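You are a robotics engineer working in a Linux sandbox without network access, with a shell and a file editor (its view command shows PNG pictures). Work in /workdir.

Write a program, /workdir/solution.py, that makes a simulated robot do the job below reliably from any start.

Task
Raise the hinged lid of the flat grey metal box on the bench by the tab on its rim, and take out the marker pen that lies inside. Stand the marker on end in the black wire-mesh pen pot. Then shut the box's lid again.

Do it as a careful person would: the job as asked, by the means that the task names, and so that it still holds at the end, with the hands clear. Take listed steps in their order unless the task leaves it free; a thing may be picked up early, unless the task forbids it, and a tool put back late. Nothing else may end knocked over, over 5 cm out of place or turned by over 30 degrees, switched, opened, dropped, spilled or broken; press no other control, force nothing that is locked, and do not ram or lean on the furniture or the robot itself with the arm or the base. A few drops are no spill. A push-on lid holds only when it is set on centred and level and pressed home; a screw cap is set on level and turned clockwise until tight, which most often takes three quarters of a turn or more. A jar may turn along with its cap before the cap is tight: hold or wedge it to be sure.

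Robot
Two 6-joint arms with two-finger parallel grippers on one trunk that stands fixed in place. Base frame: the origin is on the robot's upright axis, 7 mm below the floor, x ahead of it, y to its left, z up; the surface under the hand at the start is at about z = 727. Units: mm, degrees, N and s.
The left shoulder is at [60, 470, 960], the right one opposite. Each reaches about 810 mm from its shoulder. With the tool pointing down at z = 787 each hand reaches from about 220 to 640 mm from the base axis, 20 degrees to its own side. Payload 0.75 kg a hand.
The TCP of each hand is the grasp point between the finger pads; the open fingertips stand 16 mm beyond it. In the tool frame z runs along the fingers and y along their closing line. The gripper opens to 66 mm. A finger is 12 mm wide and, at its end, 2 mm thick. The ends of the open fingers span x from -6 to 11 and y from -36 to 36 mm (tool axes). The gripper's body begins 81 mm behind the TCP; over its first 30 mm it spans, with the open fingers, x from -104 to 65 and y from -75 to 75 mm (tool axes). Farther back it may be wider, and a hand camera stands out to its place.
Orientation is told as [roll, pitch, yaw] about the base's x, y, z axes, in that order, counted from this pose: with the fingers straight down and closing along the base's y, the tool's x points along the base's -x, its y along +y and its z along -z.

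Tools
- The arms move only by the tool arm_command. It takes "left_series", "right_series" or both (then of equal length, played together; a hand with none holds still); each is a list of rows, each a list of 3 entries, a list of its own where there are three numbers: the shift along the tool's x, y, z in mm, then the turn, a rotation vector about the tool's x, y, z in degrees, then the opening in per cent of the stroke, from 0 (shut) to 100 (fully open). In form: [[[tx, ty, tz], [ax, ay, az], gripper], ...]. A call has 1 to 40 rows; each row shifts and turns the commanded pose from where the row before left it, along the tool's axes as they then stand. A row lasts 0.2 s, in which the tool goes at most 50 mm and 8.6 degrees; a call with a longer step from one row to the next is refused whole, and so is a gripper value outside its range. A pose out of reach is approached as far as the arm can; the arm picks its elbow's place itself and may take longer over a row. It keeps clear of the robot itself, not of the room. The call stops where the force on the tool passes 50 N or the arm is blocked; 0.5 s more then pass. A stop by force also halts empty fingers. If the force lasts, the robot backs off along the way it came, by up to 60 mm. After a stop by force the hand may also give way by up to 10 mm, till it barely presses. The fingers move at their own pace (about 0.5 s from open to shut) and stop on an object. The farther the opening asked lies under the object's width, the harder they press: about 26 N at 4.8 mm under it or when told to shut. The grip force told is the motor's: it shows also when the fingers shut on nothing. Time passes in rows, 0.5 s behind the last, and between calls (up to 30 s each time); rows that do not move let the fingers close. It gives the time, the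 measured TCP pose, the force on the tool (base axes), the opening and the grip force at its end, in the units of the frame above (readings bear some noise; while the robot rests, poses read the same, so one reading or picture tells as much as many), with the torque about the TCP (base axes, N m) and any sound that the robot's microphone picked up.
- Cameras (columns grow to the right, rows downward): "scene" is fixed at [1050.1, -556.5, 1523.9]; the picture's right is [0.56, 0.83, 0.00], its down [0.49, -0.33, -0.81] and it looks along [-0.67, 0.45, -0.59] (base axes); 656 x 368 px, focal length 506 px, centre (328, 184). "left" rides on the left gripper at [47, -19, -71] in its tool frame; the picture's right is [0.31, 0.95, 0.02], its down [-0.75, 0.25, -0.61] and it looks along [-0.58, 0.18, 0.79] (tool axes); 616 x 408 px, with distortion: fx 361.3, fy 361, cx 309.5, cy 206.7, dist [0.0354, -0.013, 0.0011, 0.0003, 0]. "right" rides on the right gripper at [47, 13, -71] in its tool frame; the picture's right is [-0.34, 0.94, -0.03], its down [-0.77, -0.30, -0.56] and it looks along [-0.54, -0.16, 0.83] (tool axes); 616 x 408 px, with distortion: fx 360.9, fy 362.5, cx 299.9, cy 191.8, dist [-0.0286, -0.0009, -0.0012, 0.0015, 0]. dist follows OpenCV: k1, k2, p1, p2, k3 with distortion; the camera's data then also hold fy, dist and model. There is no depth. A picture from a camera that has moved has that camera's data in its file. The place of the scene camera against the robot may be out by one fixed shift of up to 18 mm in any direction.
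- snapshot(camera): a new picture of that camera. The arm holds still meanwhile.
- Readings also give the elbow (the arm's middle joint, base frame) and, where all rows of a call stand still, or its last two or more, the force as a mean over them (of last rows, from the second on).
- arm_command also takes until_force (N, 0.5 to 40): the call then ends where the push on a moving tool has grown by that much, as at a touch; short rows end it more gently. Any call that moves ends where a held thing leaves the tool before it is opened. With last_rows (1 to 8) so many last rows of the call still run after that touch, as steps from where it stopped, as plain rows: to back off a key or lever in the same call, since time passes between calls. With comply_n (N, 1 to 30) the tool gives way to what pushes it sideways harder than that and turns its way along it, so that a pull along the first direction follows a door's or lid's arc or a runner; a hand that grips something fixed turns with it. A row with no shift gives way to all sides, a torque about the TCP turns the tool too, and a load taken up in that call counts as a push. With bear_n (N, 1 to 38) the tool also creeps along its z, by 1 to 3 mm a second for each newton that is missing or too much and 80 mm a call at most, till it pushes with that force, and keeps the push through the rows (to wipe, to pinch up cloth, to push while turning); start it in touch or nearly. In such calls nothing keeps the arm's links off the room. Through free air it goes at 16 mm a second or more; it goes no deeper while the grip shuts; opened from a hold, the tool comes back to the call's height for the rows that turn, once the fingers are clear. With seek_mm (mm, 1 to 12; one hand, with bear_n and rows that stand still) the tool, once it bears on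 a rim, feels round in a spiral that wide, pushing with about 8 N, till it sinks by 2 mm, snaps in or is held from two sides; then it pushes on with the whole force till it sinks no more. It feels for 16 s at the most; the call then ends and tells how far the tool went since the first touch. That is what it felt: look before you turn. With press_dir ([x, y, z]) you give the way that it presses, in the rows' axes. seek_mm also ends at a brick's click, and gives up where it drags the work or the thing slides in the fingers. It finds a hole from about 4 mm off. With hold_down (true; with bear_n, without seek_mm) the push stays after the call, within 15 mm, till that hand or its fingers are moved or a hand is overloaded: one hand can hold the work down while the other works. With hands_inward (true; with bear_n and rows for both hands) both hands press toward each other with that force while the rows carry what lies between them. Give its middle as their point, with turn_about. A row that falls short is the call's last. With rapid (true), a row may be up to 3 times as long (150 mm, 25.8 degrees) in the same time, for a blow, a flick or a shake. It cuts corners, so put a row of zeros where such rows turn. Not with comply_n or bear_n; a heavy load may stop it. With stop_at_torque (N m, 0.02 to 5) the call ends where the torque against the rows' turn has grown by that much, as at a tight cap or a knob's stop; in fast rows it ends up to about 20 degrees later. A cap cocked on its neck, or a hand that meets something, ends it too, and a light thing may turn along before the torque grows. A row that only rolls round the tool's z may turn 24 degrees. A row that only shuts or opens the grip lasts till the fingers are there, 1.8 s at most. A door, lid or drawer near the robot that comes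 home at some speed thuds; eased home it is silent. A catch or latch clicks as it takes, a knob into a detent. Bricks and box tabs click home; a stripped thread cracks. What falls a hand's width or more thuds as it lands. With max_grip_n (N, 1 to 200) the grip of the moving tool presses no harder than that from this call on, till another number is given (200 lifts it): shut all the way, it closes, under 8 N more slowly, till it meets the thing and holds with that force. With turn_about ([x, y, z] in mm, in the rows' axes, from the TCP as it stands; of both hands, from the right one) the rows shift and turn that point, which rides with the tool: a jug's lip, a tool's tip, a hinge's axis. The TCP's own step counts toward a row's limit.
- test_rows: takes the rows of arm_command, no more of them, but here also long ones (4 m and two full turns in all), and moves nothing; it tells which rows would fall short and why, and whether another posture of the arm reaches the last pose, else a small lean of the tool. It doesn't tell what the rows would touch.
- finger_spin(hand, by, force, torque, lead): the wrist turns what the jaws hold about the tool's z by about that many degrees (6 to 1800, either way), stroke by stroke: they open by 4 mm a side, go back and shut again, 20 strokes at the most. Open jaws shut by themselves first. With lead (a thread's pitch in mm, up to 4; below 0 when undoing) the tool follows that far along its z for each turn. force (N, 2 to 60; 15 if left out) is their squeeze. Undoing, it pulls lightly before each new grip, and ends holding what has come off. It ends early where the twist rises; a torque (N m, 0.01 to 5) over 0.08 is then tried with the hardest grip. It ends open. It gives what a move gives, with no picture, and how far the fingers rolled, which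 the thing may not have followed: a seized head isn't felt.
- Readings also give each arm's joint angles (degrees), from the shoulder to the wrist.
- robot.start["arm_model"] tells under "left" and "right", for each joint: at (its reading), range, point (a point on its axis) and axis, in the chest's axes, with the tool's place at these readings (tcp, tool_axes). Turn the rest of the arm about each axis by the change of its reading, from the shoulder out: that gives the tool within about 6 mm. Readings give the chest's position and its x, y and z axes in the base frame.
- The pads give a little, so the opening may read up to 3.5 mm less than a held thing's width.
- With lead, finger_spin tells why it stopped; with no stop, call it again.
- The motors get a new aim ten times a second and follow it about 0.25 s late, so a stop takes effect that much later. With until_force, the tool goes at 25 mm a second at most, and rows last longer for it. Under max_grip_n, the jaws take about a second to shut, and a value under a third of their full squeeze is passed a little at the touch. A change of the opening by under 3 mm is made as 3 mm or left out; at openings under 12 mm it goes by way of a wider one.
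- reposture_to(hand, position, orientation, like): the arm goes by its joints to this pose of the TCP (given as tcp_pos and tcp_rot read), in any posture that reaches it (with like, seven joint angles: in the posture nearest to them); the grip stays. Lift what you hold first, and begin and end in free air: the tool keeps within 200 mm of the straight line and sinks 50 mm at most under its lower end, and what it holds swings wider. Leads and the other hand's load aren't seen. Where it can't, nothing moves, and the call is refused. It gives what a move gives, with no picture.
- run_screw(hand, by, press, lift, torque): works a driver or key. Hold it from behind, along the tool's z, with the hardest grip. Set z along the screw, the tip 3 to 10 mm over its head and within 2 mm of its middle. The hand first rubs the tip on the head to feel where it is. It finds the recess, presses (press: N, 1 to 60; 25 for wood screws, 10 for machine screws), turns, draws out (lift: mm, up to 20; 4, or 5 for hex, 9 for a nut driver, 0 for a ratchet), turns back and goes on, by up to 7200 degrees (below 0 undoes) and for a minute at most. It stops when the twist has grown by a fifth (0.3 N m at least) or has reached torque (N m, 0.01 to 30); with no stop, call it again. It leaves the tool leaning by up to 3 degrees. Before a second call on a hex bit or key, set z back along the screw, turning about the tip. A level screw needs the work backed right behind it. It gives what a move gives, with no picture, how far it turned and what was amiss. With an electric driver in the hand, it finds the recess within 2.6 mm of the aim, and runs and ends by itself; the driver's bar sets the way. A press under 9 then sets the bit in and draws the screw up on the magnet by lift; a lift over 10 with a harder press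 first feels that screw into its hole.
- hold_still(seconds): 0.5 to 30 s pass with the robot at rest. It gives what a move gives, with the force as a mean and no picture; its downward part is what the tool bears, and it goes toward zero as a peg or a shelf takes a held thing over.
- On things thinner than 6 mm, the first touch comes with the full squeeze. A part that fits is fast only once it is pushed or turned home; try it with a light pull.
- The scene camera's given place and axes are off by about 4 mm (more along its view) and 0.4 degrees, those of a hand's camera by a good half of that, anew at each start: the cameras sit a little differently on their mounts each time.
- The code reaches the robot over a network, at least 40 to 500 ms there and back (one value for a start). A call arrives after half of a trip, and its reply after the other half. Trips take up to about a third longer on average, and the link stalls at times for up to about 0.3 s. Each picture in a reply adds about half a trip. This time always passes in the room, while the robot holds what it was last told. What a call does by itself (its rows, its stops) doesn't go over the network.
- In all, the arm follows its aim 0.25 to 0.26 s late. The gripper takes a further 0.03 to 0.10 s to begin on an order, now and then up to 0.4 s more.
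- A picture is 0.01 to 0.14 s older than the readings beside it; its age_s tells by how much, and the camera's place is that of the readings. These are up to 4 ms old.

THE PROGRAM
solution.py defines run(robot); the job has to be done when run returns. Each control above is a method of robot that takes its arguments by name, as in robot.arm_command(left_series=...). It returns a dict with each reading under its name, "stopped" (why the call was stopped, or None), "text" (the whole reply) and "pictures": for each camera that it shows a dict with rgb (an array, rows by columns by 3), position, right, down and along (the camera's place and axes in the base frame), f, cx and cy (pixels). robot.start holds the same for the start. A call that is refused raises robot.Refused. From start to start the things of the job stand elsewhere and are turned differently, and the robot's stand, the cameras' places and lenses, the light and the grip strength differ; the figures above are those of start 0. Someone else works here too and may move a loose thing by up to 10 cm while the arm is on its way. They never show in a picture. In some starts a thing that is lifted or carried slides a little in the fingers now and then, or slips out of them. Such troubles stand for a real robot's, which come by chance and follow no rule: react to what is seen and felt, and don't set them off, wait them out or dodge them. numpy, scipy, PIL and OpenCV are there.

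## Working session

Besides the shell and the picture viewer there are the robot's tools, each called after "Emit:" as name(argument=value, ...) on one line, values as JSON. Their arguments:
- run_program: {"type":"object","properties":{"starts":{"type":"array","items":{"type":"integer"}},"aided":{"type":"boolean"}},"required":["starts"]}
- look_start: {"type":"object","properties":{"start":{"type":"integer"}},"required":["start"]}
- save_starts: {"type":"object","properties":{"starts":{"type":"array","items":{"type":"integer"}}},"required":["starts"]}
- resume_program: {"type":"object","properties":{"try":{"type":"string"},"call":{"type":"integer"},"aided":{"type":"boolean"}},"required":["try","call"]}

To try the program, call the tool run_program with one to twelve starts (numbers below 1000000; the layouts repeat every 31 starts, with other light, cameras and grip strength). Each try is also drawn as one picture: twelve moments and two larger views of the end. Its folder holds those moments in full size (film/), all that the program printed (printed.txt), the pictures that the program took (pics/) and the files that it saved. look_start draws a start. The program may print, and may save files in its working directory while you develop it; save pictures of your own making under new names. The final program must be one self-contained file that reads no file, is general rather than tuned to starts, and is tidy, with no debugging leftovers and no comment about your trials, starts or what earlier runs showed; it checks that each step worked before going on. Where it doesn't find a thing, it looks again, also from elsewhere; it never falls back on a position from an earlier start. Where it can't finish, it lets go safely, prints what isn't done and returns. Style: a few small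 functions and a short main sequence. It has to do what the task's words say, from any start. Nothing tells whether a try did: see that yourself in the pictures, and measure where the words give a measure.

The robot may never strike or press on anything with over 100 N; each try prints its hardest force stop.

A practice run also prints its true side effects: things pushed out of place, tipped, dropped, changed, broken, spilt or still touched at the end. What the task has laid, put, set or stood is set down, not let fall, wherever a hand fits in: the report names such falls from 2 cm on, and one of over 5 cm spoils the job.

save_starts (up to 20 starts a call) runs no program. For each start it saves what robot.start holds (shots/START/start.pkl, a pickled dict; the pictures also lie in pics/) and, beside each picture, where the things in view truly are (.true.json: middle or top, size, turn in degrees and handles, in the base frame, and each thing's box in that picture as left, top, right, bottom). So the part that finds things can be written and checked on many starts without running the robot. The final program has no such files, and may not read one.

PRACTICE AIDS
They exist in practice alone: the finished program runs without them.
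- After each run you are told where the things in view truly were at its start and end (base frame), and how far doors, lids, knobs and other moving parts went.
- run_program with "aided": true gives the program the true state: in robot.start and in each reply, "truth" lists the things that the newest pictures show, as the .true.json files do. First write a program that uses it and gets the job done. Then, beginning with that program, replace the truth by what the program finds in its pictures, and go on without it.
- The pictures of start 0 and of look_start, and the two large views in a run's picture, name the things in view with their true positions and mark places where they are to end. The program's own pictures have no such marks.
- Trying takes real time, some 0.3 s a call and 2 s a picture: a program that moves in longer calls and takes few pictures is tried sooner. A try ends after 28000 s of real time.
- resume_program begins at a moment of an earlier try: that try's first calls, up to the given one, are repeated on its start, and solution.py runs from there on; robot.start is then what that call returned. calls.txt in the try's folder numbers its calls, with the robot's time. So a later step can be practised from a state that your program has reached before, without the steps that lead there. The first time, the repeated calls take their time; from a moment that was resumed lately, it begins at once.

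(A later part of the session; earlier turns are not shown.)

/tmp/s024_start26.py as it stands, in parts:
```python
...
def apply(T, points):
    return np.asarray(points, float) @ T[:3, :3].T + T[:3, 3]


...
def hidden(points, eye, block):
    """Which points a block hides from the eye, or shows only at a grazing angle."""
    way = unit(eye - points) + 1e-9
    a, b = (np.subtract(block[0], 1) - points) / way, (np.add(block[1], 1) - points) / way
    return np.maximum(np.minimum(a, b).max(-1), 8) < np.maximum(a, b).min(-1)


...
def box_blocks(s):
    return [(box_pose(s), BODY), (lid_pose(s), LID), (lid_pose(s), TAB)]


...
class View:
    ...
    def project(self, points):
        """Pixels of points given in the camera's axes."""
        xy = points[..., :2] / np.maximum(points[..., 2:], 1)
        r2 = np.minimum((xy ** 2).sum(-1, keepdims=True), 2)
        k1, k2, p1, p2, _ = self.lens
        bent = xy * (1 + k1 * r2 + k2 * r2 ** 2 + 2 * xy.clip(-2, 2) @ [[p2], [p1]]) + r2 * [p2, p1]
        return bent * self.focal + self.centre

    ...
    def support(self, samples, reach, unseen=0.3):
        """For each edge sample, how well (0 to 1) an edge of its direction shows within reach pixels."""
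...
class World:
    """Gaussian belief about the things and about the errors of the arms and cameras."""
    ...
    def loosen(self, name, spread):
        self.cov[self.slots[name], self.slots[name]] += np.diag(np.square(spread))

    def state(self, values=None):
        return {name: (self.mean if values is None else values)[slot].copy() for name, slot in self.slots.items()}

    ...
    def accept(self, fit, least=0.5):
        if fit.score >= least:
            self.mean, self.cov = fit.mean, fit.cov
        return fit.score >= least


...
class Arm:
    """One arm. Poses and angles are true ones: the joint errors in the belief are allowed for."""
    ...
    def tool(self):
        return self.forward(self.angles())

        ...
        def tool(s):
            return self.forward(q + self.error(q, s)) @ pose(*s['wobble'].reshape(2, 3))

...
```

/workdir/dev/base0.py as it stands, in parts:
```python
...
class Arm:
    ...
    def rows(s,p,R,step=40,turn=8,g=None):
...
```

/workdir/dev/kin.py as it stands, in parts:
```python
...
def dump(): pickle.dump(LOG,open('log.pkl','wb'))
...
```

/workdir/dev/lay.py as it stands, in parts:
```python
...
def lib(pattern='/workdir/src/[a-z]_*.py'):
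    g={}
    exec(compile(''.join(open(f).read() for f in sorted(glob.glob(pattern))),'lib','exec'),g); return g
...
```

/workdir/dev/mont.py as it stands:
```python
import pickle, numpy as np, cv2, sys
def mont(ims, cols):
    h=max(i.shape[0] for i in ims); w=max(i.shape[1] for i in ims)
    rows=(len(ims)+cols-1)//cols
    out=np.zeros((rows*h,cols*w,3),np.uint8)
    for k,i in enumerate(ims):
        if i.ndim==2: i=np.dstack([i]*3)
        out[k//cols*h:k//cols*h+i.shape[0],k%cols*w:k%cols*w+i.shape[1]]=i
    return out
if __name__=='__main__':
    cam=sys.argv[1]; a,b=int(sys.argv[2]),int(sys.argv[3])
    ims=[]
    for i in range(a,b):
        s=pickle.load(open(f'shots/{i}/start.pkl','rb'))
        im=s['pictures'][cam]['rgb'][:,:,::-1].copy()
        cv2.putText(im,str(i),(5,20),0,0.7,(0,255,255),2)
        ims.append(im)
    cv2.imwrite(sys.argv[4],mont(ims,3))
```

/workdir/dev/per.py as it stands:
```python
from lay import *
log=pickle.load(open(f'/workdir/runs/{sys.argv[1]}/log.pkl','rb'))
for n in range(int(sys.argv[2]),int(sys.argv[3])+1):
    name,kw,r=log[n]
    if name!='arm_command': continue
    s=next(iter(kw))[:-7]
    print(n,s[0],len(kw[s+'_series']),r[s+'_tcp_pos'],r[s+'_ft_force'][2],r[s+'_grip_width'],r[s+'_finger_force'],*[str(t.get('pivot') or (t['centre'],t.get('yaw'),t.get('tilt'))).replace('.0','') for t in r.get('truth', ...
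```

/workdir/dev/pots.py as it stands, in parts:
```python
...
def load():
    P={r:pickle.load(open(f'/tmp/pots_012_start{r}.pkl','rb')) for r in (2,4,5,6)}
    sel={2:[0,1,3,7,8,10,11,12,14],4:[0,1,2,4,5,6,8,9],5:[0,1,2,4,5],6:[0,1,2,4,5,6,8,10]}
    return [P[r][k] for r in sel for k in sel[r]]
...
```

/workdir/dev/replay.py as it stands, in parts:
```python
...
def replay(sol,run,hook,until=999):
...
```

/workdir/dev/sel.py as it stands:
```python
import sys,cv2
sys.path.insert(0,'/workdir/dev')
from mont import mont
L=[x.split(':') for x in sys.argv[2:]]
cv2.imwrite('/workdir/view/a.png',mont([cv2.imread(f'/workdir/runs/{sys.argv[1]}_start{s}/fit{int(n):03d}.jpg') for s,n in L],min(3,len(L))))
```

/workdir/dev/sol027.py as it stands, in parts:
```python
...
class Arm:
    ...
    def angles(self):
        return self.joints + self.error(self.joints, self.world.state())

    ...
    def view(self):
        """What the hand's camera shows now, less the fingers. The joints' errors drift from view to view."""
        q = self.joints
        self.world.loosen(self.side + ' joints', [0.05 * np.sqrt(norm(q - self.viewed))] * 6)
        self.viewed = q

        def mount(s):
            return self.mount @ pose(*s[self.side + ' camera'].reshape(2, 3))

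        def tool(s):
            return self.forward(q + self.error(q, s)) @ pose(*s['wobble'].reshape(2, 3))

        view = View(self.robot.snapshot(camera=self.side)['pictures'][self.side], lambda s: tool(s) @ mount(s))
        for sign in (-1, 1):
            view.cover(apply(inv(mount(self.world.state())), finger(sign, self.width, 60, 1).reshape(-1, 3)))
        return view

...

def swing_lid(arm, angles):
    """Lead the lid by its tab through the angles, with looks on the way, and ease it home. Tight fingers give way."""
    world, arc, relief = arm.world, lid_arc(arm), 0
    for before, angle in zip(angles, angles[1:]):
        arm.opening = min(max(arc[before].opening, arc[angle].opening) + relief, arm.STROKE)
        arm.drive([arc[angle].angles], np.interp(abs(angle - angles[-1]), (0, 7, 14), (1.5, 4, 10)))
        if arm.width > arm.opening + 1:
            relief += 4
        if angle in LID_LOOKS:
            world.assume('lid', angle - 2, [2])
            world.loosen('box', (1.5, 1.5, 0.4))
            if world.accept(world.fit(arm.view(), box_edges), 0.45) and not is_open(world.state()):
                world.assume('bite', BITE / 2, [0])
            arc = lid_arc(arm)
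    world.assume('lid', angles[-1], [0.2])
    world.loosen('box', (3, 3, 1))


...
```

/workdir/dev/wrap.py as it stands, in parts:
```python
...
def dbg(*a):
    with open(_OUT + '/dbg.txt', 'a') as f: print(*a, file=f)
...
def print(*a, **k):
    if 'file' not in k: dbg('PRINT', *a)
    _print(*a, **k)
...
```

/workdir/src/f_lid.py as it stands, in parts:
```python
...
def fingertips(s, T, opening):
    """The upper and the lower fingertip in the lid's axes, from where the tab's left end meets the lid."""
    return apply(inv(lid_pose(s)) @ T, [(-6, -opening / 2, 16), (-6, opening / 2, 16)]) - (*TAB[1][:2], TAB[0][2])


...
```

View /workdir/view/a.png

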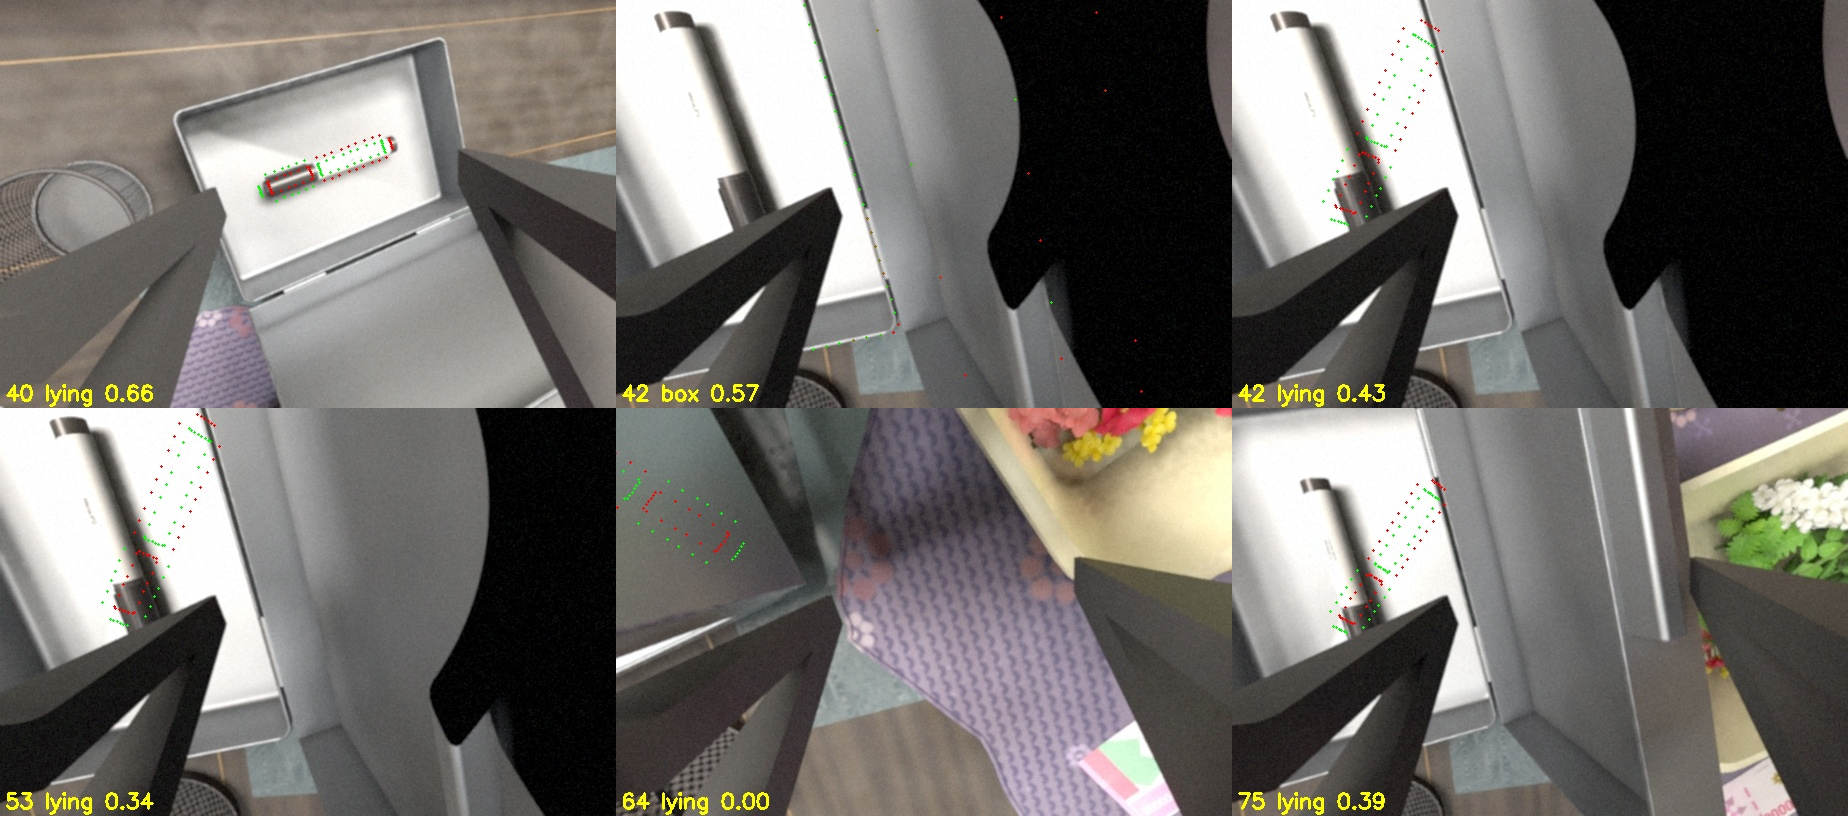

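```bash
cd /workdir/dev && python3 per.py 028_start76 10 32; python3 per.py 028_start76 68 94; cat lay.py; grep -h SWING ../runs/028_start{76,66}/dbg.txt
```

```text
10 l 7 [257.4, 69.0, 775.6] 8.6 42.9 0.0 [471, 42, 765]
12 l 7 [272.4, 66.8, 775.3] 6.7 42.9 0.0 [471, 42, 765]
13 l 4 [277.0, 65.1, 799.9] -15.6 27.3 0.4 [471, 42, 765]
14 l 3 [280.0, 65.6, 819.7] -14.7 27.3 1.1 [471, 42, 765]
15 l 4 [287.4, 65.5, 842.9] -14.4 27.3 0.3 [471, 42, 765]
17 l 3 [298.1, 64.3, 861.9] -12.0 27.3 0.7 [473, 41, 765] ([385, 44, 724], -92, 0)
18 l 3 [311.0, 63.2, 880.2] -12.0 27.3 0.3 [475, 41, 765] ([387, 43, 724], -92, 0)
19 l 4 [325.4, 64.0, 895.7] -11.1 27.0 0.4 [477, 41, 765] ([389, 44, 724], -92, 0)
21 l 4 [342.6, 64.8, 907.0] -12.1 27.0 0.3 [484, 40, 765] ([396, 45, 724], -93, 0)
22 l 4 [362.2, 64.0, 921.9] -11.2 27.0 0.4 [485, 40, 765] ([397, 45, 724], -93, 0)
23 l 4 [380.7, 64.1, 933.4] -10.4 27.0 0.0 [485, 40, 765] ([397, 45, 724], -93, 0)
24 l 4 [403.1, 62.3, 943.2] 2.1 27.0 0.1 [486, 39, 765] ([398, 44, 724], -93, 0)
26 l 4 [418.2, 62.5, 945.7] 2.0 30.0 0.1 [495, 39, 765] ([407, 47, 724], -95, 0)
27 l 4 [442.8, 60.4, 950.5] 2.3 30.0 0.1 [498, 37, 765] ([410, 45, 724], -95, 0)
28 l 4 [464.8, 58.0, 954.2] 3.1 29.7 0.0 [499, 36, 765] ([411, 44, 724], -95, 0)
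29 l 8 [487.6, 57.0, 955.6] 6.9 29.7 0.1 [499, 36, 765] ([411, 44, 724], -95, 0)
30 l 20 [509.8, 56.2, 953.8] 9.2 29.7 0.0 [499, 36, 765] ([411, 44, 724], -95, 0)
31 l 3 [510.6, 56.5, 954.5] 12.1 39.4 0.2 [499, 36, 765] ([411, 44, 724], -95, 0)
32 l 5 [516.8, 57.8, 967.4] -3.1 39.7 0.1 [500, 36, 765] ([412, 44, 724], -95, 0)
68 l 25 [549.5, 54.0, 989.6] -3.0 35.6 0.1 [501, 37, 765] ([415, -141, 781], 72, 80)
70 l 4 [545.0, 55.6, 951.8] 6.3 35.6 0.1 [501, 37, 765] ([415, -141, 781], 72, 80)
72 l 4 [541.9, 56.5, 936.7] 1.4 35.9 0.9 [501, 37, 765] ([415, -141, 781], 72, 80)
73 l 3 [544.1, 57.2, 938.4] 5.2 18.1 1.3 [495, 38, 765] ([415, -141, 781], 72, 80)
74 l 5 [547.7, 53.4, 936.6] 6.6 18.6 2.5 [495, 38, 765] ([415, -141, 781], 72, 80)
75 l 4 [529.9, 54.7, 943.6] 0.5 18.1 0.6 [494, 39, 765] ([415, -141, 781], 72, 80)
76 l 4 [508.3, 55.9, 947.8] 0.1 18.1 0.6 [494, 39, 765] ([415, -141, 781], 72, 80)
77 l 4 [485.1, 56.4, 949.4] -0.3 18.1 0.5 [494, 39, 765] ([415, -141, 781], 72, 80)
78 l 4 [461.8, 57.0, 947.2] -1.5 18.1 0.4 [494, 39, 765] ([415, -141, 781], 72, 80)
79 l 4 [437.2, 56.8, 941.9] -2.9 18.1 1.0 [494, 39, 765] ([415, -141, 781], 72, 80)
81 l 5 [411.4, 57.1, 924.4] 7.4 17.8 0.2 [512, 34, 765] ([415, -141, 781], 72, 80)
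82 l 4 [392.9, 61.5, 911.9] 7.9 18.1 0.5 [513, 34, 765] ([415, -141, 781], 72, 80)
83 l 4 [375.4, 63.5, 894.6] 5.4 18.1 0.6 [515, 33, 765] ([415, -141, 781], 72, 80)
84 l 3 [359.0, 67.8, 881.1] 5.2 18.1 0.8 [515, 33, 765] ([415, -141, 781], 72, 80)
86 l 4 [340.7, 71.3, 868.3] 2.9 18.1 0.3 [515, 33, 765] ([415, -141, 781], 72, 80)
87 l 4 [329.6, 73.8, 848.4] 4.3 18.1 0.4 [515, 33, 765] ([415, -141, 781], 72, 80)
88 l 4 [318.7, 73.9, 828.0] 5.0 18.1 0.7 [515, 33, 765] ([415, -141, 781], 72, 80)
90 l 4 [314.4, 72.3, 806.5] 8.5 18.1 1.0 [515, 33, 765] ([415, -141, 781], 72, 80)
91 l 7 [311.2, 72.6, 787.3] 7.9 21.3 0.2 [515, 33, 765] ([415, -141, 781], 72, 80)
92 l 18 [308.0, 70.9, 771.0] 13.1 21.6 1.7 [516, 33, 765] ([415, -141, 781], 72, 80)
93 l 3 [307.6, 72.4, 767.5] 8.6 31.6 0.0 [516, 33, 765] ([415, -141, 781], 72, 80)
94 l 5 [292.2, 72.6, 768.7] -14.7 31.6 0.1 [516, 33, 765] ([415, -141, 781], 72, 80)
import sys,pickle,json,glob,time,numpy as np
np.set_printoptions(suppress=True,linewidth=220,precision=2)
def lib(pattern='/workdir/src/[a-z]_*.py'):
    g={}
    exec(compile(''.join(open(f).read() for f in sorted(glob.glob(pattern))),'lib','exec'),g); return g
class Rob:
    def __init__(s,i): s.start=pickle.load(open(f'/workdir/shots/{i}/start.pkl','rb'))
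def truth(i):
    s={}
    for cam in ('scene','left','right'):
      for x in json.load(open(f'/workdir/shots/{i}/pics/000_{cam}.true.json'))['things']:
        if x['name']=='cash box': s.update({'box':np.array([*x['centre'][:2],x['yaw']+90]),'bench':np.array(x['foot_top_z'][:1]),'box size':np.array([x['size'][0]/250])})
        if x['name']=='pen pot' and 'centre' in x: s['pot']=np.array(x['centre'][:2])
    s['lid']=np.array([0.]); return s

def setup(g,i,lid=0):
    r=Rob(i); w=g['World'](); t=truth(i); t['bite']=np.zeros(1); t['lid'][0]=lid
    for k,v in t.items(): w.assume(k,v,[1e-3]*len(v))
    L,R=g['Arm'](r,w,'left'),g['Arm'](r,w,'right'); L.partner,R.partner=R,L; L.joints=L.HOME.copy(); R.joints=R.HOME.copy(); return w,L,R
SWING -1 1 2 4 5 5 5 5 6 7 4 5 8 12 15
SWING 2 4 5 6 7 4 2 -1 -0 2 0 1 1 -1 1
SWING 1 2 1 0 2 2 5 6 7 7 3 5 8 10 13
SWING -0 2 3 5 7 10 5 2 1 -2 1 0 -1 1 -0
```

```bash
cd /workdir/dev && cat > drift.py <<'E'
import sys,glob,re,ast,numpy as np
for d in sorted(sum((glob.glob('/workdir/runs/'+a) for a in sys.argv[1:]),[])):
    try: L=[ast.literal_eval(l.strip()[15:]) for l in open(d+'/dbg.txt') if l.strip().startswith('T cash')]
    except Exception: continue
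    if not L: continue
    p0=np.array(L[0][1]); op=[i for i,l in enumerate(L) if l[0]>100]
    if not op: continue
    f=lambda i:int((np.array(L[i][1])-p0)[0])
    print(d[14:].replace('_start',':'),f(op[0]),f(op[-1])-f(op[0]),f(-1)-f(op[-1]),'=%d'%np.linalg.norm(np.array(L[-1][1])-p0),end=' | ')
E
python3 drift.py '01[89]*' '02*'
```

```text
018:11 3 0 0 =3 | 018:12 0 0 0 =0 | 018:7 3 2 1 =6 | 018:8 1 0 0 =1 | 018:9 2 0 1 =3 | 019:0 1 0 0 =1 | 019:1 3 0 1 =4 | 019:10 0 0 0 =0 | 019:11 0 -9 0 =10 | 019:12 0 0 0 =0 | 019:8 1 0 0 =1 | 020:11 0 0 0 =0 | 020:7 0 0 0 =1 | 020:8 0 2 0 =2 | 021:10 0 0 0 =0 | 021:11 0 0 7 =7 | 021:13 1 4 0 =5 | 021:15 2 0 0 =2 | 021:18 1 3 0 =5 | 021:3 0 0 0 =1 | 022:10 0 0 1 =1 | 022:15 4 17 0 =24 | 022:19 8 1 8 =18 | 022:20 7 2 3 =12 | 022:21 0 -4 0 =5 | 022:3 0 0 0 =0 | 023:23 2 3 0 =5 | 023:25 3 0 0 =3 | 024:24 8 15 0 =23 | 024:26 7 9 0 =16 | 025:27 3 0 0 =3 | 025:28 4 5 -37 =56 | 025:29 6 3 0 =9 | 027:23 1 0 6 =7 | 027:24 9 0 11 =21 | 027:25 3 0 9 =14 | 027:26 7 0 1 =8 | 027:27 1 0 0 =1 | 027:28 3 7 8 =20 | 027:29 5 1 0 =6 | 028:65 0 -1 0 =1 | 028:66 20 0 7 =29 | 028:68 3 0 4 =7 | 028:76 29 1 15 =45 | 028:79 3 0 5 =10 | 028:84 0 0 3 =3 | 
```

```bash
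cd /workdir && grep FIT runs/028_start76/dbg.txt | sed -n 5,13p | cut -c1-150; python3 dev/sel.py 028 76:9 76:10 76:11 66:9 66:10 66:11; python3 - <<'E'
import pickle
for s in (76,66):
    log=pickle.load(open(f'/workdir/runs/028_start{s}/log.pkl','rb'))
    print([(n,round(kw['left_series'][-1][2]*.66,1),r['left_grip_width']) for n,(name,kw,r) in enumerate(log) if 'left_series' in kw and 11<n<33])
E
```

```text
5 FIT 5 box 0.76 ok (0.76/55 0.76/55 0.64/38 0.64/38) [715.3] [380.1, 41.9, -2.3] [1.017] [-0.0]
7 FIT 6 box 0.83 ok (0.83/60 0.83/60 0.49/14 0.57/23) [715.2] [379.0, 42.1, -2.3] [1.017] [-0.0]
9 FIT 7 box 0.83 ok [715.4] [378.5, 42.3, -2.3] [1.018] [-0.0]
11 FIT 8 box 0.72 ok [713.7] [378.5, 42.8, -2.3] [1.018] [-0.1]
16 FIT 9 box 0.65 ok [713.5] [378.6, 42.9, -2.2] [1.018] [18.7]
20 FIT 10 box 0.68 ok [713.3] [378.9, 42.7, -2.2] [1.018] [40.1]
25 FIT 11 box 0.78 ok [712.4] [378.2, 44.4, -2.6] [1.017] [69.7]
35 FIT 12 box 0.73 ok (0.40/11 0.53/27 0.55/43 0.73/67) [711.6] [410.5, 40.8, -5.0] [1.016] [105.0]
38 FIT 13 pot 0.65 ok (0.65/41 0.68/44) [398.3, -157.9]
[(12, np.float64(43.1), 42.9), (13, np.float64(26.5), 27.3), (14, np.float64(25.8), 27.3), (15, np.float64(25.9), 27.3), (17, np.float64(28.1), 27.3), (18, np.float64(27.1), 27.3), (19, np.float64(26.6), 27.0), (21, np.float64(26.6), 27.0), (22, np.float64(26.6), 27.0), (23, np.float64(26.1), 27.0), (24, np.float64(25.7), 27.0), (26, np.float64(29.3), 30.0), (27, np.float64(29.4), 30.0), (28, np.float64(29.4), 29.7), (29, np.float64(29.5), 29.7), (30, np.float64(29.5), 29.7), (31, np.float64(39.5), 39.4), (32, np.float64(39.5), 39.7)]
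[(12, np.float64(44.3), 44.0), (13, np.float64(44.3), 44.0), (14, np.float64(26.6), 27.2), (15, np.float64(22.4), 22.6), (16, np.float64(19.8), 19.8), (18, np.float64(18.7), 19.8), (19, np.float64(22.1), 23.0), (20, np.float64(21.9), 23.0), (22, np.float64(26.2), 26.0), (23, np.float64(26.2), 26.2), (24, np.float64(25.7), 26.0), (25, np.float64(25.4), 26.0), (27, np.float64(25.4), 25.9), (28, np.float64(25.4), 25.9), (29, np.float64(25.4), 25.7), (30, np.float64(25.4), 25.6), (31, np.float64(25.5), 25.3), (32, np.float64(35.5), 35.4)]
```

View /workdir/view/a.png

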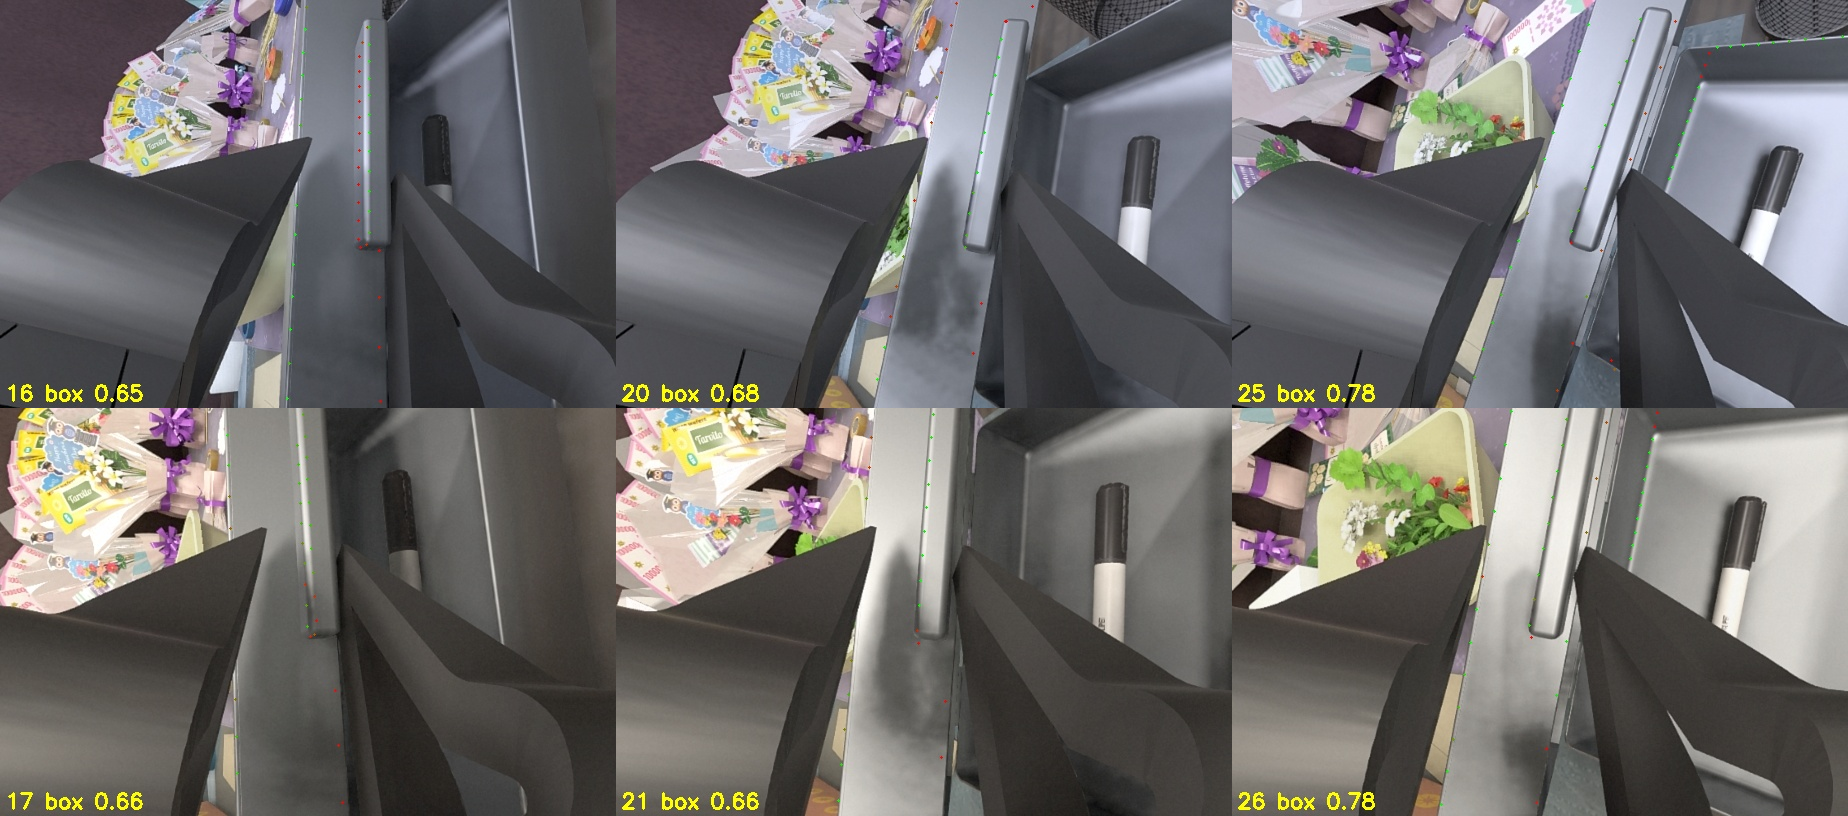

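```bash
cd /workdir/dev && cat > arc.py <<'E'
from lay import *
for run in sum((sorted(glob.glob('/workdir/runs/'+a)) for a in sys.argv[1:]),[]):
    log=pickle.load(open(run+'/log.pkl','rb')); yaw=p0=None; rows=[]
    for n,(name,kw,r) in enumerate(log):
        T={t['name']:t for t in r.get('truth',[])}
        if 'cash box' in T and yaw is None: yaw=np.radians(T['cash box']['yaw']+90)
        if 'cash box lid' in T and 'left_series' in kw and yaw is not None:
            t=T['cash box lid']; p=np.array(t['pivot']); p0=p if p0 is None else p0
            ex=np.array([np.cos(yaw),np.sin(yaw),0]); d=np.array(r['left_tcp_pos'])-p; rad=np.hypot(d@ex,d[2]); a=np.degrees(np.arctan2(d[2],-d@ex))
            if rad<225 and r['left_grip_width']<60: rows.append((n,t['now'],(t['now']-a)*np.pi/180*rad,rad,(p-p0)@ex,r['left_grip_width']))
    print(run[14:])
    for k,c in zip('n lid off rad dx w'.split(),np.array(rows).T): print('%-4s'%k,' '.join('%3.0f'%v for v in c))
E
python3 arc.py 028_start{76,66,84,68} 027_start{24,28,26} 021_start{13,15}
```

```text
028_start76
n     10  12  13  14  15  17  18  19  21  22  23  24  26  27  28  29  30  31  32  70  72  73  74  75  76  77  78  79  81  82  83  84  86  87  88  90  91  92  93
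lid   -0  -0   6  12  19  25  32  38  43  50  56  63  64  70  76  83  89  88 105 105 105 105 105 101  94  87  80  73  58  50  42  36  28  21  14   8   1  -0  -0
off  -11 -10 -15 -14 -14 -12 -10  -8  -7  -6  -6  -6 -10 -12 -12 -12 -12 -18  37   7   6  -2  -6  -1  -0   0   1   3   0  -0  -1  -2  -8 -10 -12 -14 -18  -6  -3
rad  215 200 198 199 200 201 201 201 201 200 198 197 197 194 192 191 189 190 203 192 176 180 179 182 183 185 185 186 189 190 191 195 204 204 207 206 206 209 210
dx     0   0   0   0   0   2   4   6  13  14  14  15  24  27  28  28  28  28  29  30  30  24  24  23  23  23  23  23  41  42  44  44  44  44  44  44  44  45  45
w     43  43  27  27  27  27  27  27  27  27  27  27  30  30  30  30  30  39  40  36  36  18  19  18  18  18  18  18  18  18  18  18  18  18  18  18  21  22  32
028_start66
n      8  10  12  13  14  15  16  18  19  20  22  23  24  25  27  28  29  30  31  32  33  73  75  76  77  78  79  80  81  82  84  85  86  87  89  90  91  93  94  95  96  97
lid   -0  -0  -0  -0   5  13  19  26  32  39  44  50  57  63  66  73  79  86  94  92 105 105 105 103 105 103  95  89  81  75  65  52  44  38  31  24  16  11   4  -0  -0  -0
off  -81 -11 -11  -8 -17 -16 -16 -15 -15 -14 -14 -14 -13 -13 -15 -14 -14 -14 -14 -19  22   1   3  -3  -7  -3  -3  -4  -5  -6  -7 -11 -11 -12 -11 -15 -15 -14 -16  -7  -7 -10
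rad  219 198 180 181 183 184 183 184 187 188 189 191 192 193 193 194 195 196 196 198 212 200 189 190 187 186 185 184 183 183 182 181 180 180 182 186 186 185 186 187 187 200
dx     0   0   0   0   0   0   0   3   5   7  12  13  13  14  18  19  19  19  19  19  20  20  20  20  18   8   8   8   8   8   9  22  24  24  24  24  24  25  25  27  27  27
w     44  44  44  44  27  23  20  20  23  23  26  26  26  26  26  26  26  26  25  35  36  36  36  18  19  18  18  18  18  18  18  18  18  18  18  18  18  18  21  25  35  35
028_start84
n      8  10  12  13  14  15  16  18  19  20  22  23  24  25  27  28  29  30  31  32  33  34  69  71  73  74  75  76  77  78  79  80  82  83  84  85  87  88  89  91  92  93  94  95  96
lid   -0  -0  -0  -0   5  11  18  27  35  42  49  54  62  68  73  80  94 101 105 105 105 105 105 105 105 103 105  99  92  85  78  72  65  58  50  37  33  25  17  12   4  -0  -0  -0  -0
off  -90 -15 -14 -14 -19 -18 -18 -16 -13 -12 -13 -15 -14 -15 -17 -17   7   8  -3  -2  -1   5   0   2   3  -3  -4  -3  -4  -4  -5  -6  -7  -8 -11 -15 -12 -15 -15 -15 -15  -8  -8 -15 -85
rad  207 181 164 166 167 168 170 167 168 167 167 167 170 172 172 171 173 174 175 173 198 222 221 185 170 172 172 172 171 170 170 168 167 165 164 165 165 166 166 165 166 161 162 173 204
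dx     0   0   0   0   0   0   0   0   0   0   0   0   0   0   0   0   0   0   0   0   0   0   0   0   0   0   0   0   0   0   0   0   0   0   0   6   3   3   3   3   3   3   3   3   3
w     53  53  53  53  36  34  30  25  22  22  25  28  28  31  34  34  34  34  34  43  43  43  35  35  35  18  18  17  17  17  17  18  18  18  18  18  21  21  24  27  33  33  43  43  43
028_start68
n      8  10  12  13  14  15  17  18  19  21  22  23  24  26  27  28  29  30  31  32  33  70  72  74  75  76  77  78  79  80  81  83  84  85  86  88  89  90  92  93  94  95  96  97
lid   -0  -0  -0   7  13  20  28  36  42  50  56  62  69  76  86  93 100 105 105 105 105 105 105 105 102 105  99  91  84  78  69  63  56  47  38  31  24  16   9   1  -0  -0  -0  -0
off  -75  -4  -3  -9 -10  -9  -8  -6  -7  -5  -6  -7  -7  -8   0   0   0  -5  -5  -5  -0   3   3   5  -4  -7  -4  -4  -4  -3  -6  -6  -3  -4  -6  -5  -8 -10 -12 -15   1   1  -4 -75
rad  204 180 165 167 167 167 168 169 169 170 165 165 166 164 166 166 167 166 166 193 214 210 178 165 167 165 165 165 164 163 163 162 161 160 162 165 168 168 171 172 173 173 189 211
dx     0   0   0   0   0   0   0   1   2   3   3   3   3   3   3   3   3   3   3   3   3   3   3   3   3   3   3   3   3   3   3   3   3   3   7   7   7   7   7   7   7   7   7   7
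w     40  40  40  22  22  20  19  19  22  22  22  22  22  22  22  22  22  22  31  31  31  35  35  35  17  18  17  17  17  17  17  17  18  18  17  17  20  24  27  33  39  49  49  49
027_start24
n      8  10  12  13  14  15  16  18  19  20  22  23  24  25  27  28  29  30  31  32  33  72  74  75  76  77  78  79  80  81  83  84  85  86  88  89  90  92  93  94  95  96
lid   -0  -0  -0  -0   7  13  19  26  32  40  46  52  58  65  73  80  90  98 105 105 105 105 105 104 105  98  92  85  77  71  61  48  40  31  25  18  -0  -0  -0  -0  -0  -0
off  -83  -8 -16 -10 -17 -17 -17 -17 -17 -15 -11 -11 -10  -9  -7  -7   4   3   1   2   2  -2   2  -2  -3  -0   0   2   2   1  -1  -4  -7 -16 -20 -21 -63 -44 -23  -2  -2  -2
rad  220 195 179 180 182 182 184 186 189 191 189 187 187 185 187 185 184 186 186 186 211 194 181 185 184 184 183 182 182 183 183 184 183 187 193 196 199 198 200 201 201 216
dx     0   0   0   1   1   1   1   4   6   6   9   9   9   9   9   9   9   9   9   9   9   9   9   9   9   9   9   9   9   9   9  21  21  21  21  21  21  21  21  21  21  21
w     40  40  40  40  22  20  20  23  26  26  26  26  26  26  26  26  26  26  26  37  37  37  37  20  20  19  19  22  22  22  23  26  26  26  26  26  26  26  29  29  41  41
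027_start28
n      8  10  12  13  14  15  17  18  19  21  22  23  24  26  27  28  29  30  31  32  33  68  70  72  73  74  75  76  77  78  79  81  82  83  84  86  87  88  90  91  92  93  94
lid   -0  -0  -0   4  11  19  27  34  41  48  56  63  72  77  84  92 100 105 105 105 105 105 105 105 105 105 100  93  86  79  72  63  51  43  36  28  22  14   6  -0  -0  -0  -0
off  -78 -13 -15 -23 -21 -18 -15 -13 -10  -9  -8  -6  -5  -6  -5  -0   1  -4  -5  -6   3   1   4   4  -0  -5  -1  -2  -2  -1  -2  -1  -3 -10 -11 -16 -18 -22 -26 -27  -8  -8  -3
rad  212 187 175 179 180 180 180 178 178 176 176 175 176 171 168 172 173 171 172 193 223 218 177 167 171 170 171 171 172 168 170 172 175 178 183 185 185 188 186 188 187 187 201
dx     0   0   0   2   2   3   3   3   3   3   3   3   3   3   3   3   3   3   3   3   3  12  12  12   8   8   5   5   5   5   5   5  20  20  20  20  20  20  20  20  20  20  20
w     51  51  51  31  25  21  21  21  21  21  21  21  21  21  21  21  21  21  32  32  32  36  36  36  19  19  18  18  18  18  19  22  22  22  22  22  22  25  29  33  39  48  48
027_start26
n     10  12  13  14  15  17  18  19  21  22  23  24  26  27  28  29  30  31  32  33  85  87  89  90  91  92  93  94  95  96  97  98 100 101 102 103 105 106 107 109 110 111 112 113
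lid   -0  -0   6  12  20  27  34  41  48  54  61  67  75  82  90  98 105 105 105 105 105 105 105 105 105 104 105 101  92  85  78  71  64  58  47  40  31  24  17   8   4  -0  -0  -0
off   -4  -5  -9  -7  -3  -1   2   4   7   6   4   3   2   1   2   4  -1  -1  -0   7   8   3   3   4   8   5  -1   6   4   3   4   5   6  10   4   4   0  -2  -6  -9 -11  -2  -2  -8
rad  210 194 192 194 191 190 190 188 182 179 176 175 172 170 167 162 159 158 183 208 204 171 157 154 161 163 158 160 166 170 172 172 173 173 177 180 185 187 191 193 193 195 195 208
dx     0   0   0   0   0   2   4   5   6   6   6   6   6   6   6   6   6   6   7   7   7   7   7   7   7   7   7   7   7   7   7   7   7   7   7   7   8   8   8   8   8   9   9   9
w     41  41  23  21  18  18  18  18  18  18  18  18  18  18  18  21  26  36  36  36  45  45  45  45  45  27  27  27  22  18  18  18  18  22  22  22  22  22  22  22  25  28  37  37
021_start13
n      8  10  12  13  14  15  16  17  18  19  20  21  22  24  25  26  27  28  29  30  31  92  94  96  97  98  99 100 101 102 103 104 105 106 107 108 109 110 111 112 114 115 116 117 118 119
lid   -0  -0  -0   5  11  18  26  33  41  49  55  62  68  76  85  92  99 105 105 105 105 105 105 105 105 105 105 105  99  92  84  78  68  60  55  46  40  31  25  18  11   4  -0  -0  -0  -0
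off  -74  -3  -1  -9 -10 -10  -8  -7  -7  -4  -6  -6  -6  -7  -0  -0  -1  -4  -4  -4   3   8  -3  -2  -2  -3  -3  -1  -0  -1  -1   1  -7  -7  -5  -6  -6  -9  -9  -9  -9  -8  -1  -0  -2 -75
rad  208 183 171 171 173 173 172 171 172 170 169 170 172 169 172 173 173 174 173 200 223 218 186 170 171 175 175 170 170 170 169 172 169 169 171 169 171 172 174 174 174 173 171 171 185 210
dx     0   0   0   0   0   0   0   0   1   1   1   1   1   1   1   1   1   1   1   1   1   5   5   5   5   5   5   5   5   5   5   5   5   5   5   5   5   5   5   5   5   5   5   5   5   5
w     44  44  44  26  24  23  21  21  20  21  21  21  21  20  20  21  21  20  31  31  31  39  39  39  39  39  22  22  22  22  22  22  22  22  22  22  22  22  22  22  22  22  26  36  36  36
021_start15
n      8  10  12  13  14  15  16  17  18  19  20  21  22  23  25  26  27  28  29  30  31 110 112 113 114 115 116 117 118 119 120 121 122 123 124 125 126 128 129 130 131 132
lid   -0  -0  -0  -0   6  13  20  27  34  42  50  56  64  71  76  84  92  99 105 105 105 105 105 105 105  98  91  84  77  67  59  52  44  36  30  23  -0  -0  -0  -0  -0  -0
off  -78  -0  -8  -6 -14 -12 -13 -10  -9  -7  -4  -4  -4  -3  -1  -1   0   2  -2  -1  -1   0  -0  -0   1   3   4   4   5  -3  -6  -6  -7  -8 -10 -11 -70 -52 -31  -8  -8 -25
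rad  218 196 179 180 181 183 183 183 185 186 186 186 186 186 176 176 176 175 178 177 204 187 175 175 174 179 182 183 185 185 186 189 186 191 192 195 195 194 195 194 194 211
dx     0   0   0   0   0   0   0   1   2   2   2   2   2   2   2   2   2   2   2   2   2   2   2   2   2   2   2   2   2   2   2   2   2   2   2   2   2   2   2   2   2   2
w     43  43  43  43  25  22  22  22  22  22  22  22  22  22  22  22  22  22  22  31  31  39  39  21  21  21  21  21  21  21  21  21  21  21  21  21  21  21  21  25  35  35
```

```bash
cd /workdir && cat dev/replay.py dev/ed.py; grep -E "FIT|CORR|T cash" runs/027_start24/dbg.txt | tail -16 | cut -c1-130; python3 dev/sel.py 027 24:29 24:30 24:31
```

```text
from lay import *
import os
os.makedirs('/tmp/rp',exist_ok=True); os.environ['DEVOUT']='/tmp/rp'
class Stop(BaseException): pass
def replay(sol,run,hook,until=999):
    g={}; exec(open(sol).read(),g); ARMS={}; oi=g['Arm'].__init__
    def ni(s,r,w,side): oi(s,r,w,side); ARMS[side]=s
    g['Arm'].__init__=ni
    class Replay:
        Refused=KeyError
        def __init__(s): s.log=pickle.load(open(f'/workdir/runs/{run}/log.pkl','rb')); s.start=s.log[0][2]; s.n=0
        def __getattr__(s,name):
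            def call(**kw):
                if s.n: hook(g,ARMS,s.n,*s.log[s.n])
                s.n+=1
                if s.n>until: raise Stop
                return s.log[s.n][2]
            return call
    try: g['run'](Replay())
    except Stop: pass
    return g,ARMS
def sub(p,*pairs):
    p='/workdir/src/'+p if '/' not in p else '/workdir/'+p; t=open(p).read()
    for a,b in pairs:
        assert a in t,(p,a); t=t.replace(a,b,1)
    open(p,'w').write(t)
CORR y-0z+3
60 FIT 23 pot 0.57 ok (0.57/31 0.57/31) [362.6, -230.8]
66 FIT 24 pot 0.58 ok (0.58/33 0.58/32) [362.6, -231.4]
69 FIT 26 box 0.76 ok (0.62/30 0.64/32 0.76/70 0.77/71) [725.2] [438.3, 130.5, -12.3] [1.007] [105.0]
71 FIT 27 box 0.68 ok [724.3] [443.3, 127.7, -12.4] [1.01] [105.1]
73 FIT 28 box 0.75 ok [724.2] [443.7, 127.3, -12.4] [1.01] [105.1]
CORR bite+1.5
   T cash box lid (70.7, [528.0, 109.0, 781.0])
82 FIT 29 box 0.92 ok [723.7] [443.9, 127.1, -12.2] [1.011] [67.3]
CORR +14.0
   T cash box lid (31.1, [539.0, 104.0, 781.0])
87 FIT 30 box 0.57 ok [723.7] [443.7, 127.1, -12.1] [1.012] [38.5]
CORR -3.8
   T cash box lid (-0.0, [539.0, 104.0, 781.0])
91 FIT 31 box 0.26 REJ [723.7] [443.9, 126.9, -12.1] [1.012] [19.7]
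99 FIT 32 box 0.78 ok (0.78/54 0.81/57 0.48/17 0.50/19) [724.4] [449.0, 125.6, -13.6] [1.011] [0.1]
```

View /workdir/view/a.png

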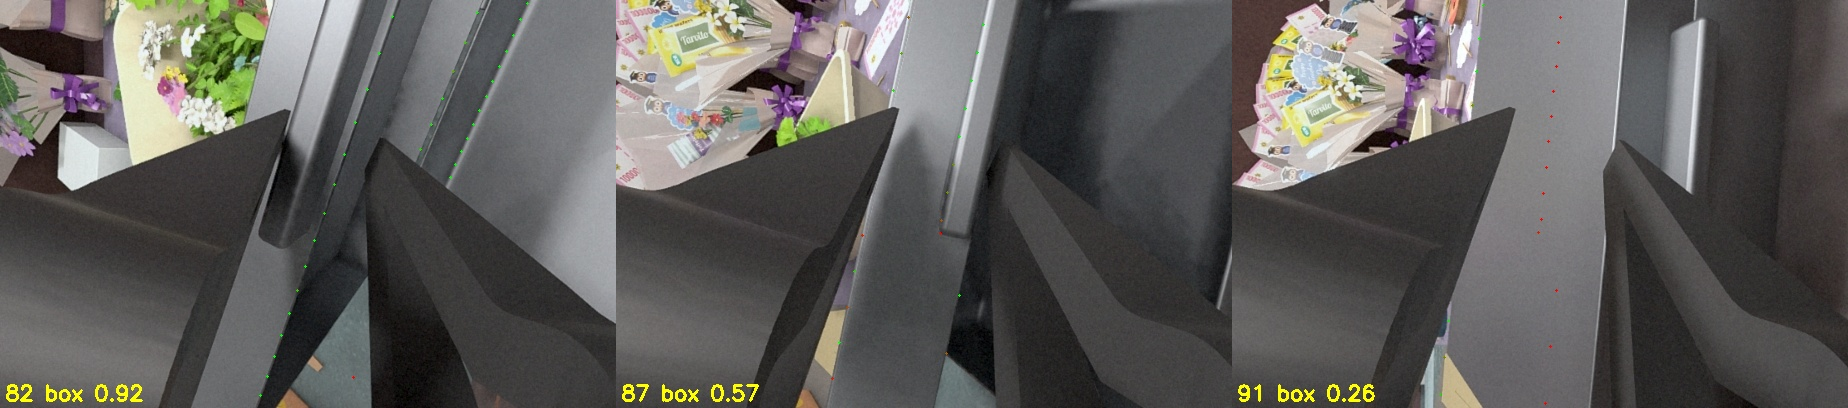

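```bash
cd /workdir/dev && head -c 300 sol027.py | head -3; grep -c "development recorder" sol027.py; cat > t42.py <<'E'
from replay import *
import copy
out=[]
for run in sys.argv[2:]:
    def hook(g,A,n,name,kw,r):
        if n==1:
            fit=g['World'].fit; sw=g['swing_lid']; on=[None]
            def f2(self,view,shape,*a,**k):
                if on[0] is not None:
                    L=A['left']; out.append(dict(run=run,n=cur[0]+1,opening=on[0],slots=dict(self.slots),mean=self.mean.copy(),cov=self.cov.copy(),q=L.joints.copy(),width=L.width))
                return fit(self,view,shape,*a,**k)
            def s2(arm,angles):
                on[0]=angles[0]==0; sw(arm,angles); on[0]=None
                if angles[0]: raise Stop
            g['World'].fit=f2; g['swing_lid']=s2
        cur[0]=n
    cur=[0]
    replay('/tmp/plain027.py',run,hook,until=40 if run.endswith('65') else 999)
    log=pickle.load(open(f'/workdir/runs/{run}/log.pkl','rb'))
    for o in out:
        if o['run']==run: o['reply']=log[o['n']][2]; o['start']=log[0][2]; assert log[o['n']][0]=='snapshot'
pickle.dump(out,open(sys.argv[1],'wb'))
E
cat ../src/[a-z]_*.py > /tmp/plain027.py
(OMP_NUM_THREADS=1 python3 t42.py /tmp/sw1.pkl 027_start2{3,4,5,6,7,8,9} > /tmp/a.txt 2>&1 &) ; OMP_NUM_THREADS=1 timeout 570 python3 t42.py /tmp/sw2.pkl 028_start{65,66,68,76,79,84} | tail -3; cat /tmp/a.txt; ls -la /tmp/sw*
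```

```text
"""Take the marker out of the lidded box, stand it in the pen pot and shut the box."""
import re
from collections import namedtuple
1
trying to stand the marker in the pot: the marker has moved
-rw-r--r-- 1 agent agent 39305175 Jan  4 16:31 /tmp/sw2.pkl
```

```bash
sleep 100; cd /workdir/dev; ls -la /tmp/sw*; cat /tmp/a.txt; cat > t43.py <<'E'
from lay import *
import cv2
from mont import mont
g=lib(); globals().update({k:v for k,v in g.items() if not k.startswith('__')})
S=pickle.load(open('/tmp/sw1.pkl','rb'))+pickle.load(open('/tmp/sw2.pkl','rb'))
def build(o):
    class R:
        start=o['start']
        def snapshot(s,camera): return o['reply']
    w=World(); L=Arm(R(),w,'left'); L.joints=L.viewed=o['q']; L.width=o['width']; w.slots,w.mean,w.cov=dict(o['slots']),o['mean'].copy(),o['cov'].copy(); return w,L,L.view()
def tips(w,L): return fingertips(w.state(),L.tool(),L.width)
def draw(w,view,shape,label):
    s=w.state(); E=shape(s); eye=view.camera(s)[:3,3]; shown=np.ones(len(E),bool)
    for T,b in box_blocks(s): shown&=~hidden(apply(inv(T),E[:,0]),apply(inv(T),eye),b)
    E=apply(inv(view.camera(s)),E[shown]); im=np.ascontiguousarray((255*(view.rgb[:,:,::-1]/255.)**.75).astype(np.uint8))
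    for p,q in zip(view.project(E[:,0]),view.support(E,3,np.nan)):
        if np.isfinite(q) and np.abs(p).max()<5000: cv2.circle(im,tuple(int(v) for v in p.round()),2,(0,int(255*q),int(255*(1-q))),-1)
    im=im[:330,150:500].copy(); cv2.putText(im,label,(5,320),0,.6,(0,255,255),2); return im
if __name__=='__main__':
  last=None
  for o in S:
    if o['run']!=last: print('\n'+o['run'][-2:],end=' '); last=o['run']
    row=[]
    for lo in (0,4,8):
        w,L,view=build(o)
        if not lo: row.append('%.0f>'%-tips(w,L)[0,0])
        w.loosen('box',(lo,lo/2,lo/8)); f=w.fit(view,box_edges); w.accept(f,0); row.append('%.0f/%.0f'%(-tips(w,L)[0,0],100*f.score))
    print(*row,end=' | ')
E
python3 t43.py
```

```text
-rw-r--r-- 1 agent agent 48590597 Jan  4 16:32 /tmp/sw1.pkl
-rw-r--r-- 1 agent agent 39305175 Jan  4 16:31 /tmp/sw2.pkl
trying to stand the marker in the pot: the marker has moved
trying to stand the marker in the pot: the marker has moved

23 2> 2/71 3/70 3/69 | 3> 5/65 7/65 10/64 | 1> 3/85 4/85 3/83 | -3> -0/74 1/74 2/74 | -3> -2/77 -2/77 -2/78 | 0> -1/75 -1/75 -1/76 | 
24 2> 2/69 2/69 2/68 | 3> 6/66 7/69 8/71 | -0> -4/66 -1/64 3/66 | 2> 8/77 13/92 6/72 | 0> -3/56 -4/56 -4/55 | 1> 2/26 2/26 -5/21 | 
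25 1> 1/41 2/41 2/41 | 4> 7/61 7/61 8/61 | 1> -2/71 -1/67 -1/71 | -9> -7/51 -6/58 -7/69 | -12> -7/46 -7/46 -8/46 | 0> -1/50 -1/50 2/51 | 
26 2> 3/59 4/59 5/58 | 2> 4/51 5/51 6/48 | -1> 0/76 1/76 2/76 | -4> -4/71 -4/71 -4/71 | -2> -1/52 -1/52 -1/53 | 1> 1/69 0/70 1/70 | 
27 -1> 0/68 1/69 2/68 | 2> 3/52 4/51 6/53 | 0> 1/78 1/78 1/78 | -4> -1/75 -2/75 -2/75 | -2> -1/49 -1/50 3/51 | -0> -1/64 -1/63 -1/66 | 
28 1> 1/61 3/62 7/63 | 1> 1/59 3/55 3/55 | 2> 6/72 6/72 6/72 | 3> 3/65 1/66 1/66 | -0> 1/70 -0/70 -0/70 | 1> 2/76 3/76 3/76 | 
29 1> 3/51 4/52 4/55 | 4> 6/61 6/61 7/62 | -2> 0/70 1/66 1/70 | -5> -1/69 5/95 4/96 | -7> -3/51 -2/50 -7/57 | 1> -1/61 -1/57 -2/62 | 
65 -0> -0/69 0/67 0/67 | 1> 3/62 4/62 12/63 | 2> 2/76 3/76 2/76 | 
66 1> 0/66 0/66 -1/69 | 0> 3/67 4/67 3/72 | 5> 2/81 1/81 1/79 | 1> 4/59 -2/76 -5/64 | -4> -4/50 -4/50 -5/54 | -0> 0/72 0/72 1/72 | 
68 3> 4/62 4/61 4/62 | 6> 9/62 9/61 9/60 | 1> 4/76 4/75 4/75 | -3> 1/67 2/68 2/68 | -2> -1/60 -1/60 -2/62 | -1> -1/76 -3/76 -3/76 | 
76 1> 2/65 2/65 2/65 | 3> 5/69 6/70 7/69 | 5> 4/79 3/78 3/77 | 2> 4/67 4/66 4/67 | -5> -4/66 -4/66 -4/70 | -0> 3/73 4/75 5/76 | 
79 2> 5/60 5/62 13/64 | 2> 4/74 6/73 8/71 | 2> 5/75 5/77 4/77 | 3> 2/74 1/72 1/75 | 2> 2/74 1/74 1/74 | 2> 5/66 6/68 6/68 | 
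84 1> 5/65 9/66 10/68 | 1> 2/56 2/56 3/56 | 3> 5/73 5/73 5/73 | 0> 3/59 4/63 8/64 | 1> -1/46 -3/51 -4/49 | 2> 5/69 6/67 7/68 | 
```

```bash
cd /workdir/dev; cat > t44.py <<'E'
from t43 import *
ims=[]
for run,k in (('24',3),('29',3),('76',2),('66',2),('68',2),('68',1)):
    o=[o for o in S if o['run'].endswith(run)][k]; im=(255*(o['reply']['pictures']['left']['rgb'][:,:,::-1]/255.)**.75).astype(np.uint8)
    ims.append(cv2.resize(im[90:310,250:450],None,fx=2.5,fy=2.5,interpolation=cv2.INTER_CUBIC))
cv2.imwrite('../view/a.png',mont(ims,3))
E
python3 t44.py
```

```text
(no output)
```

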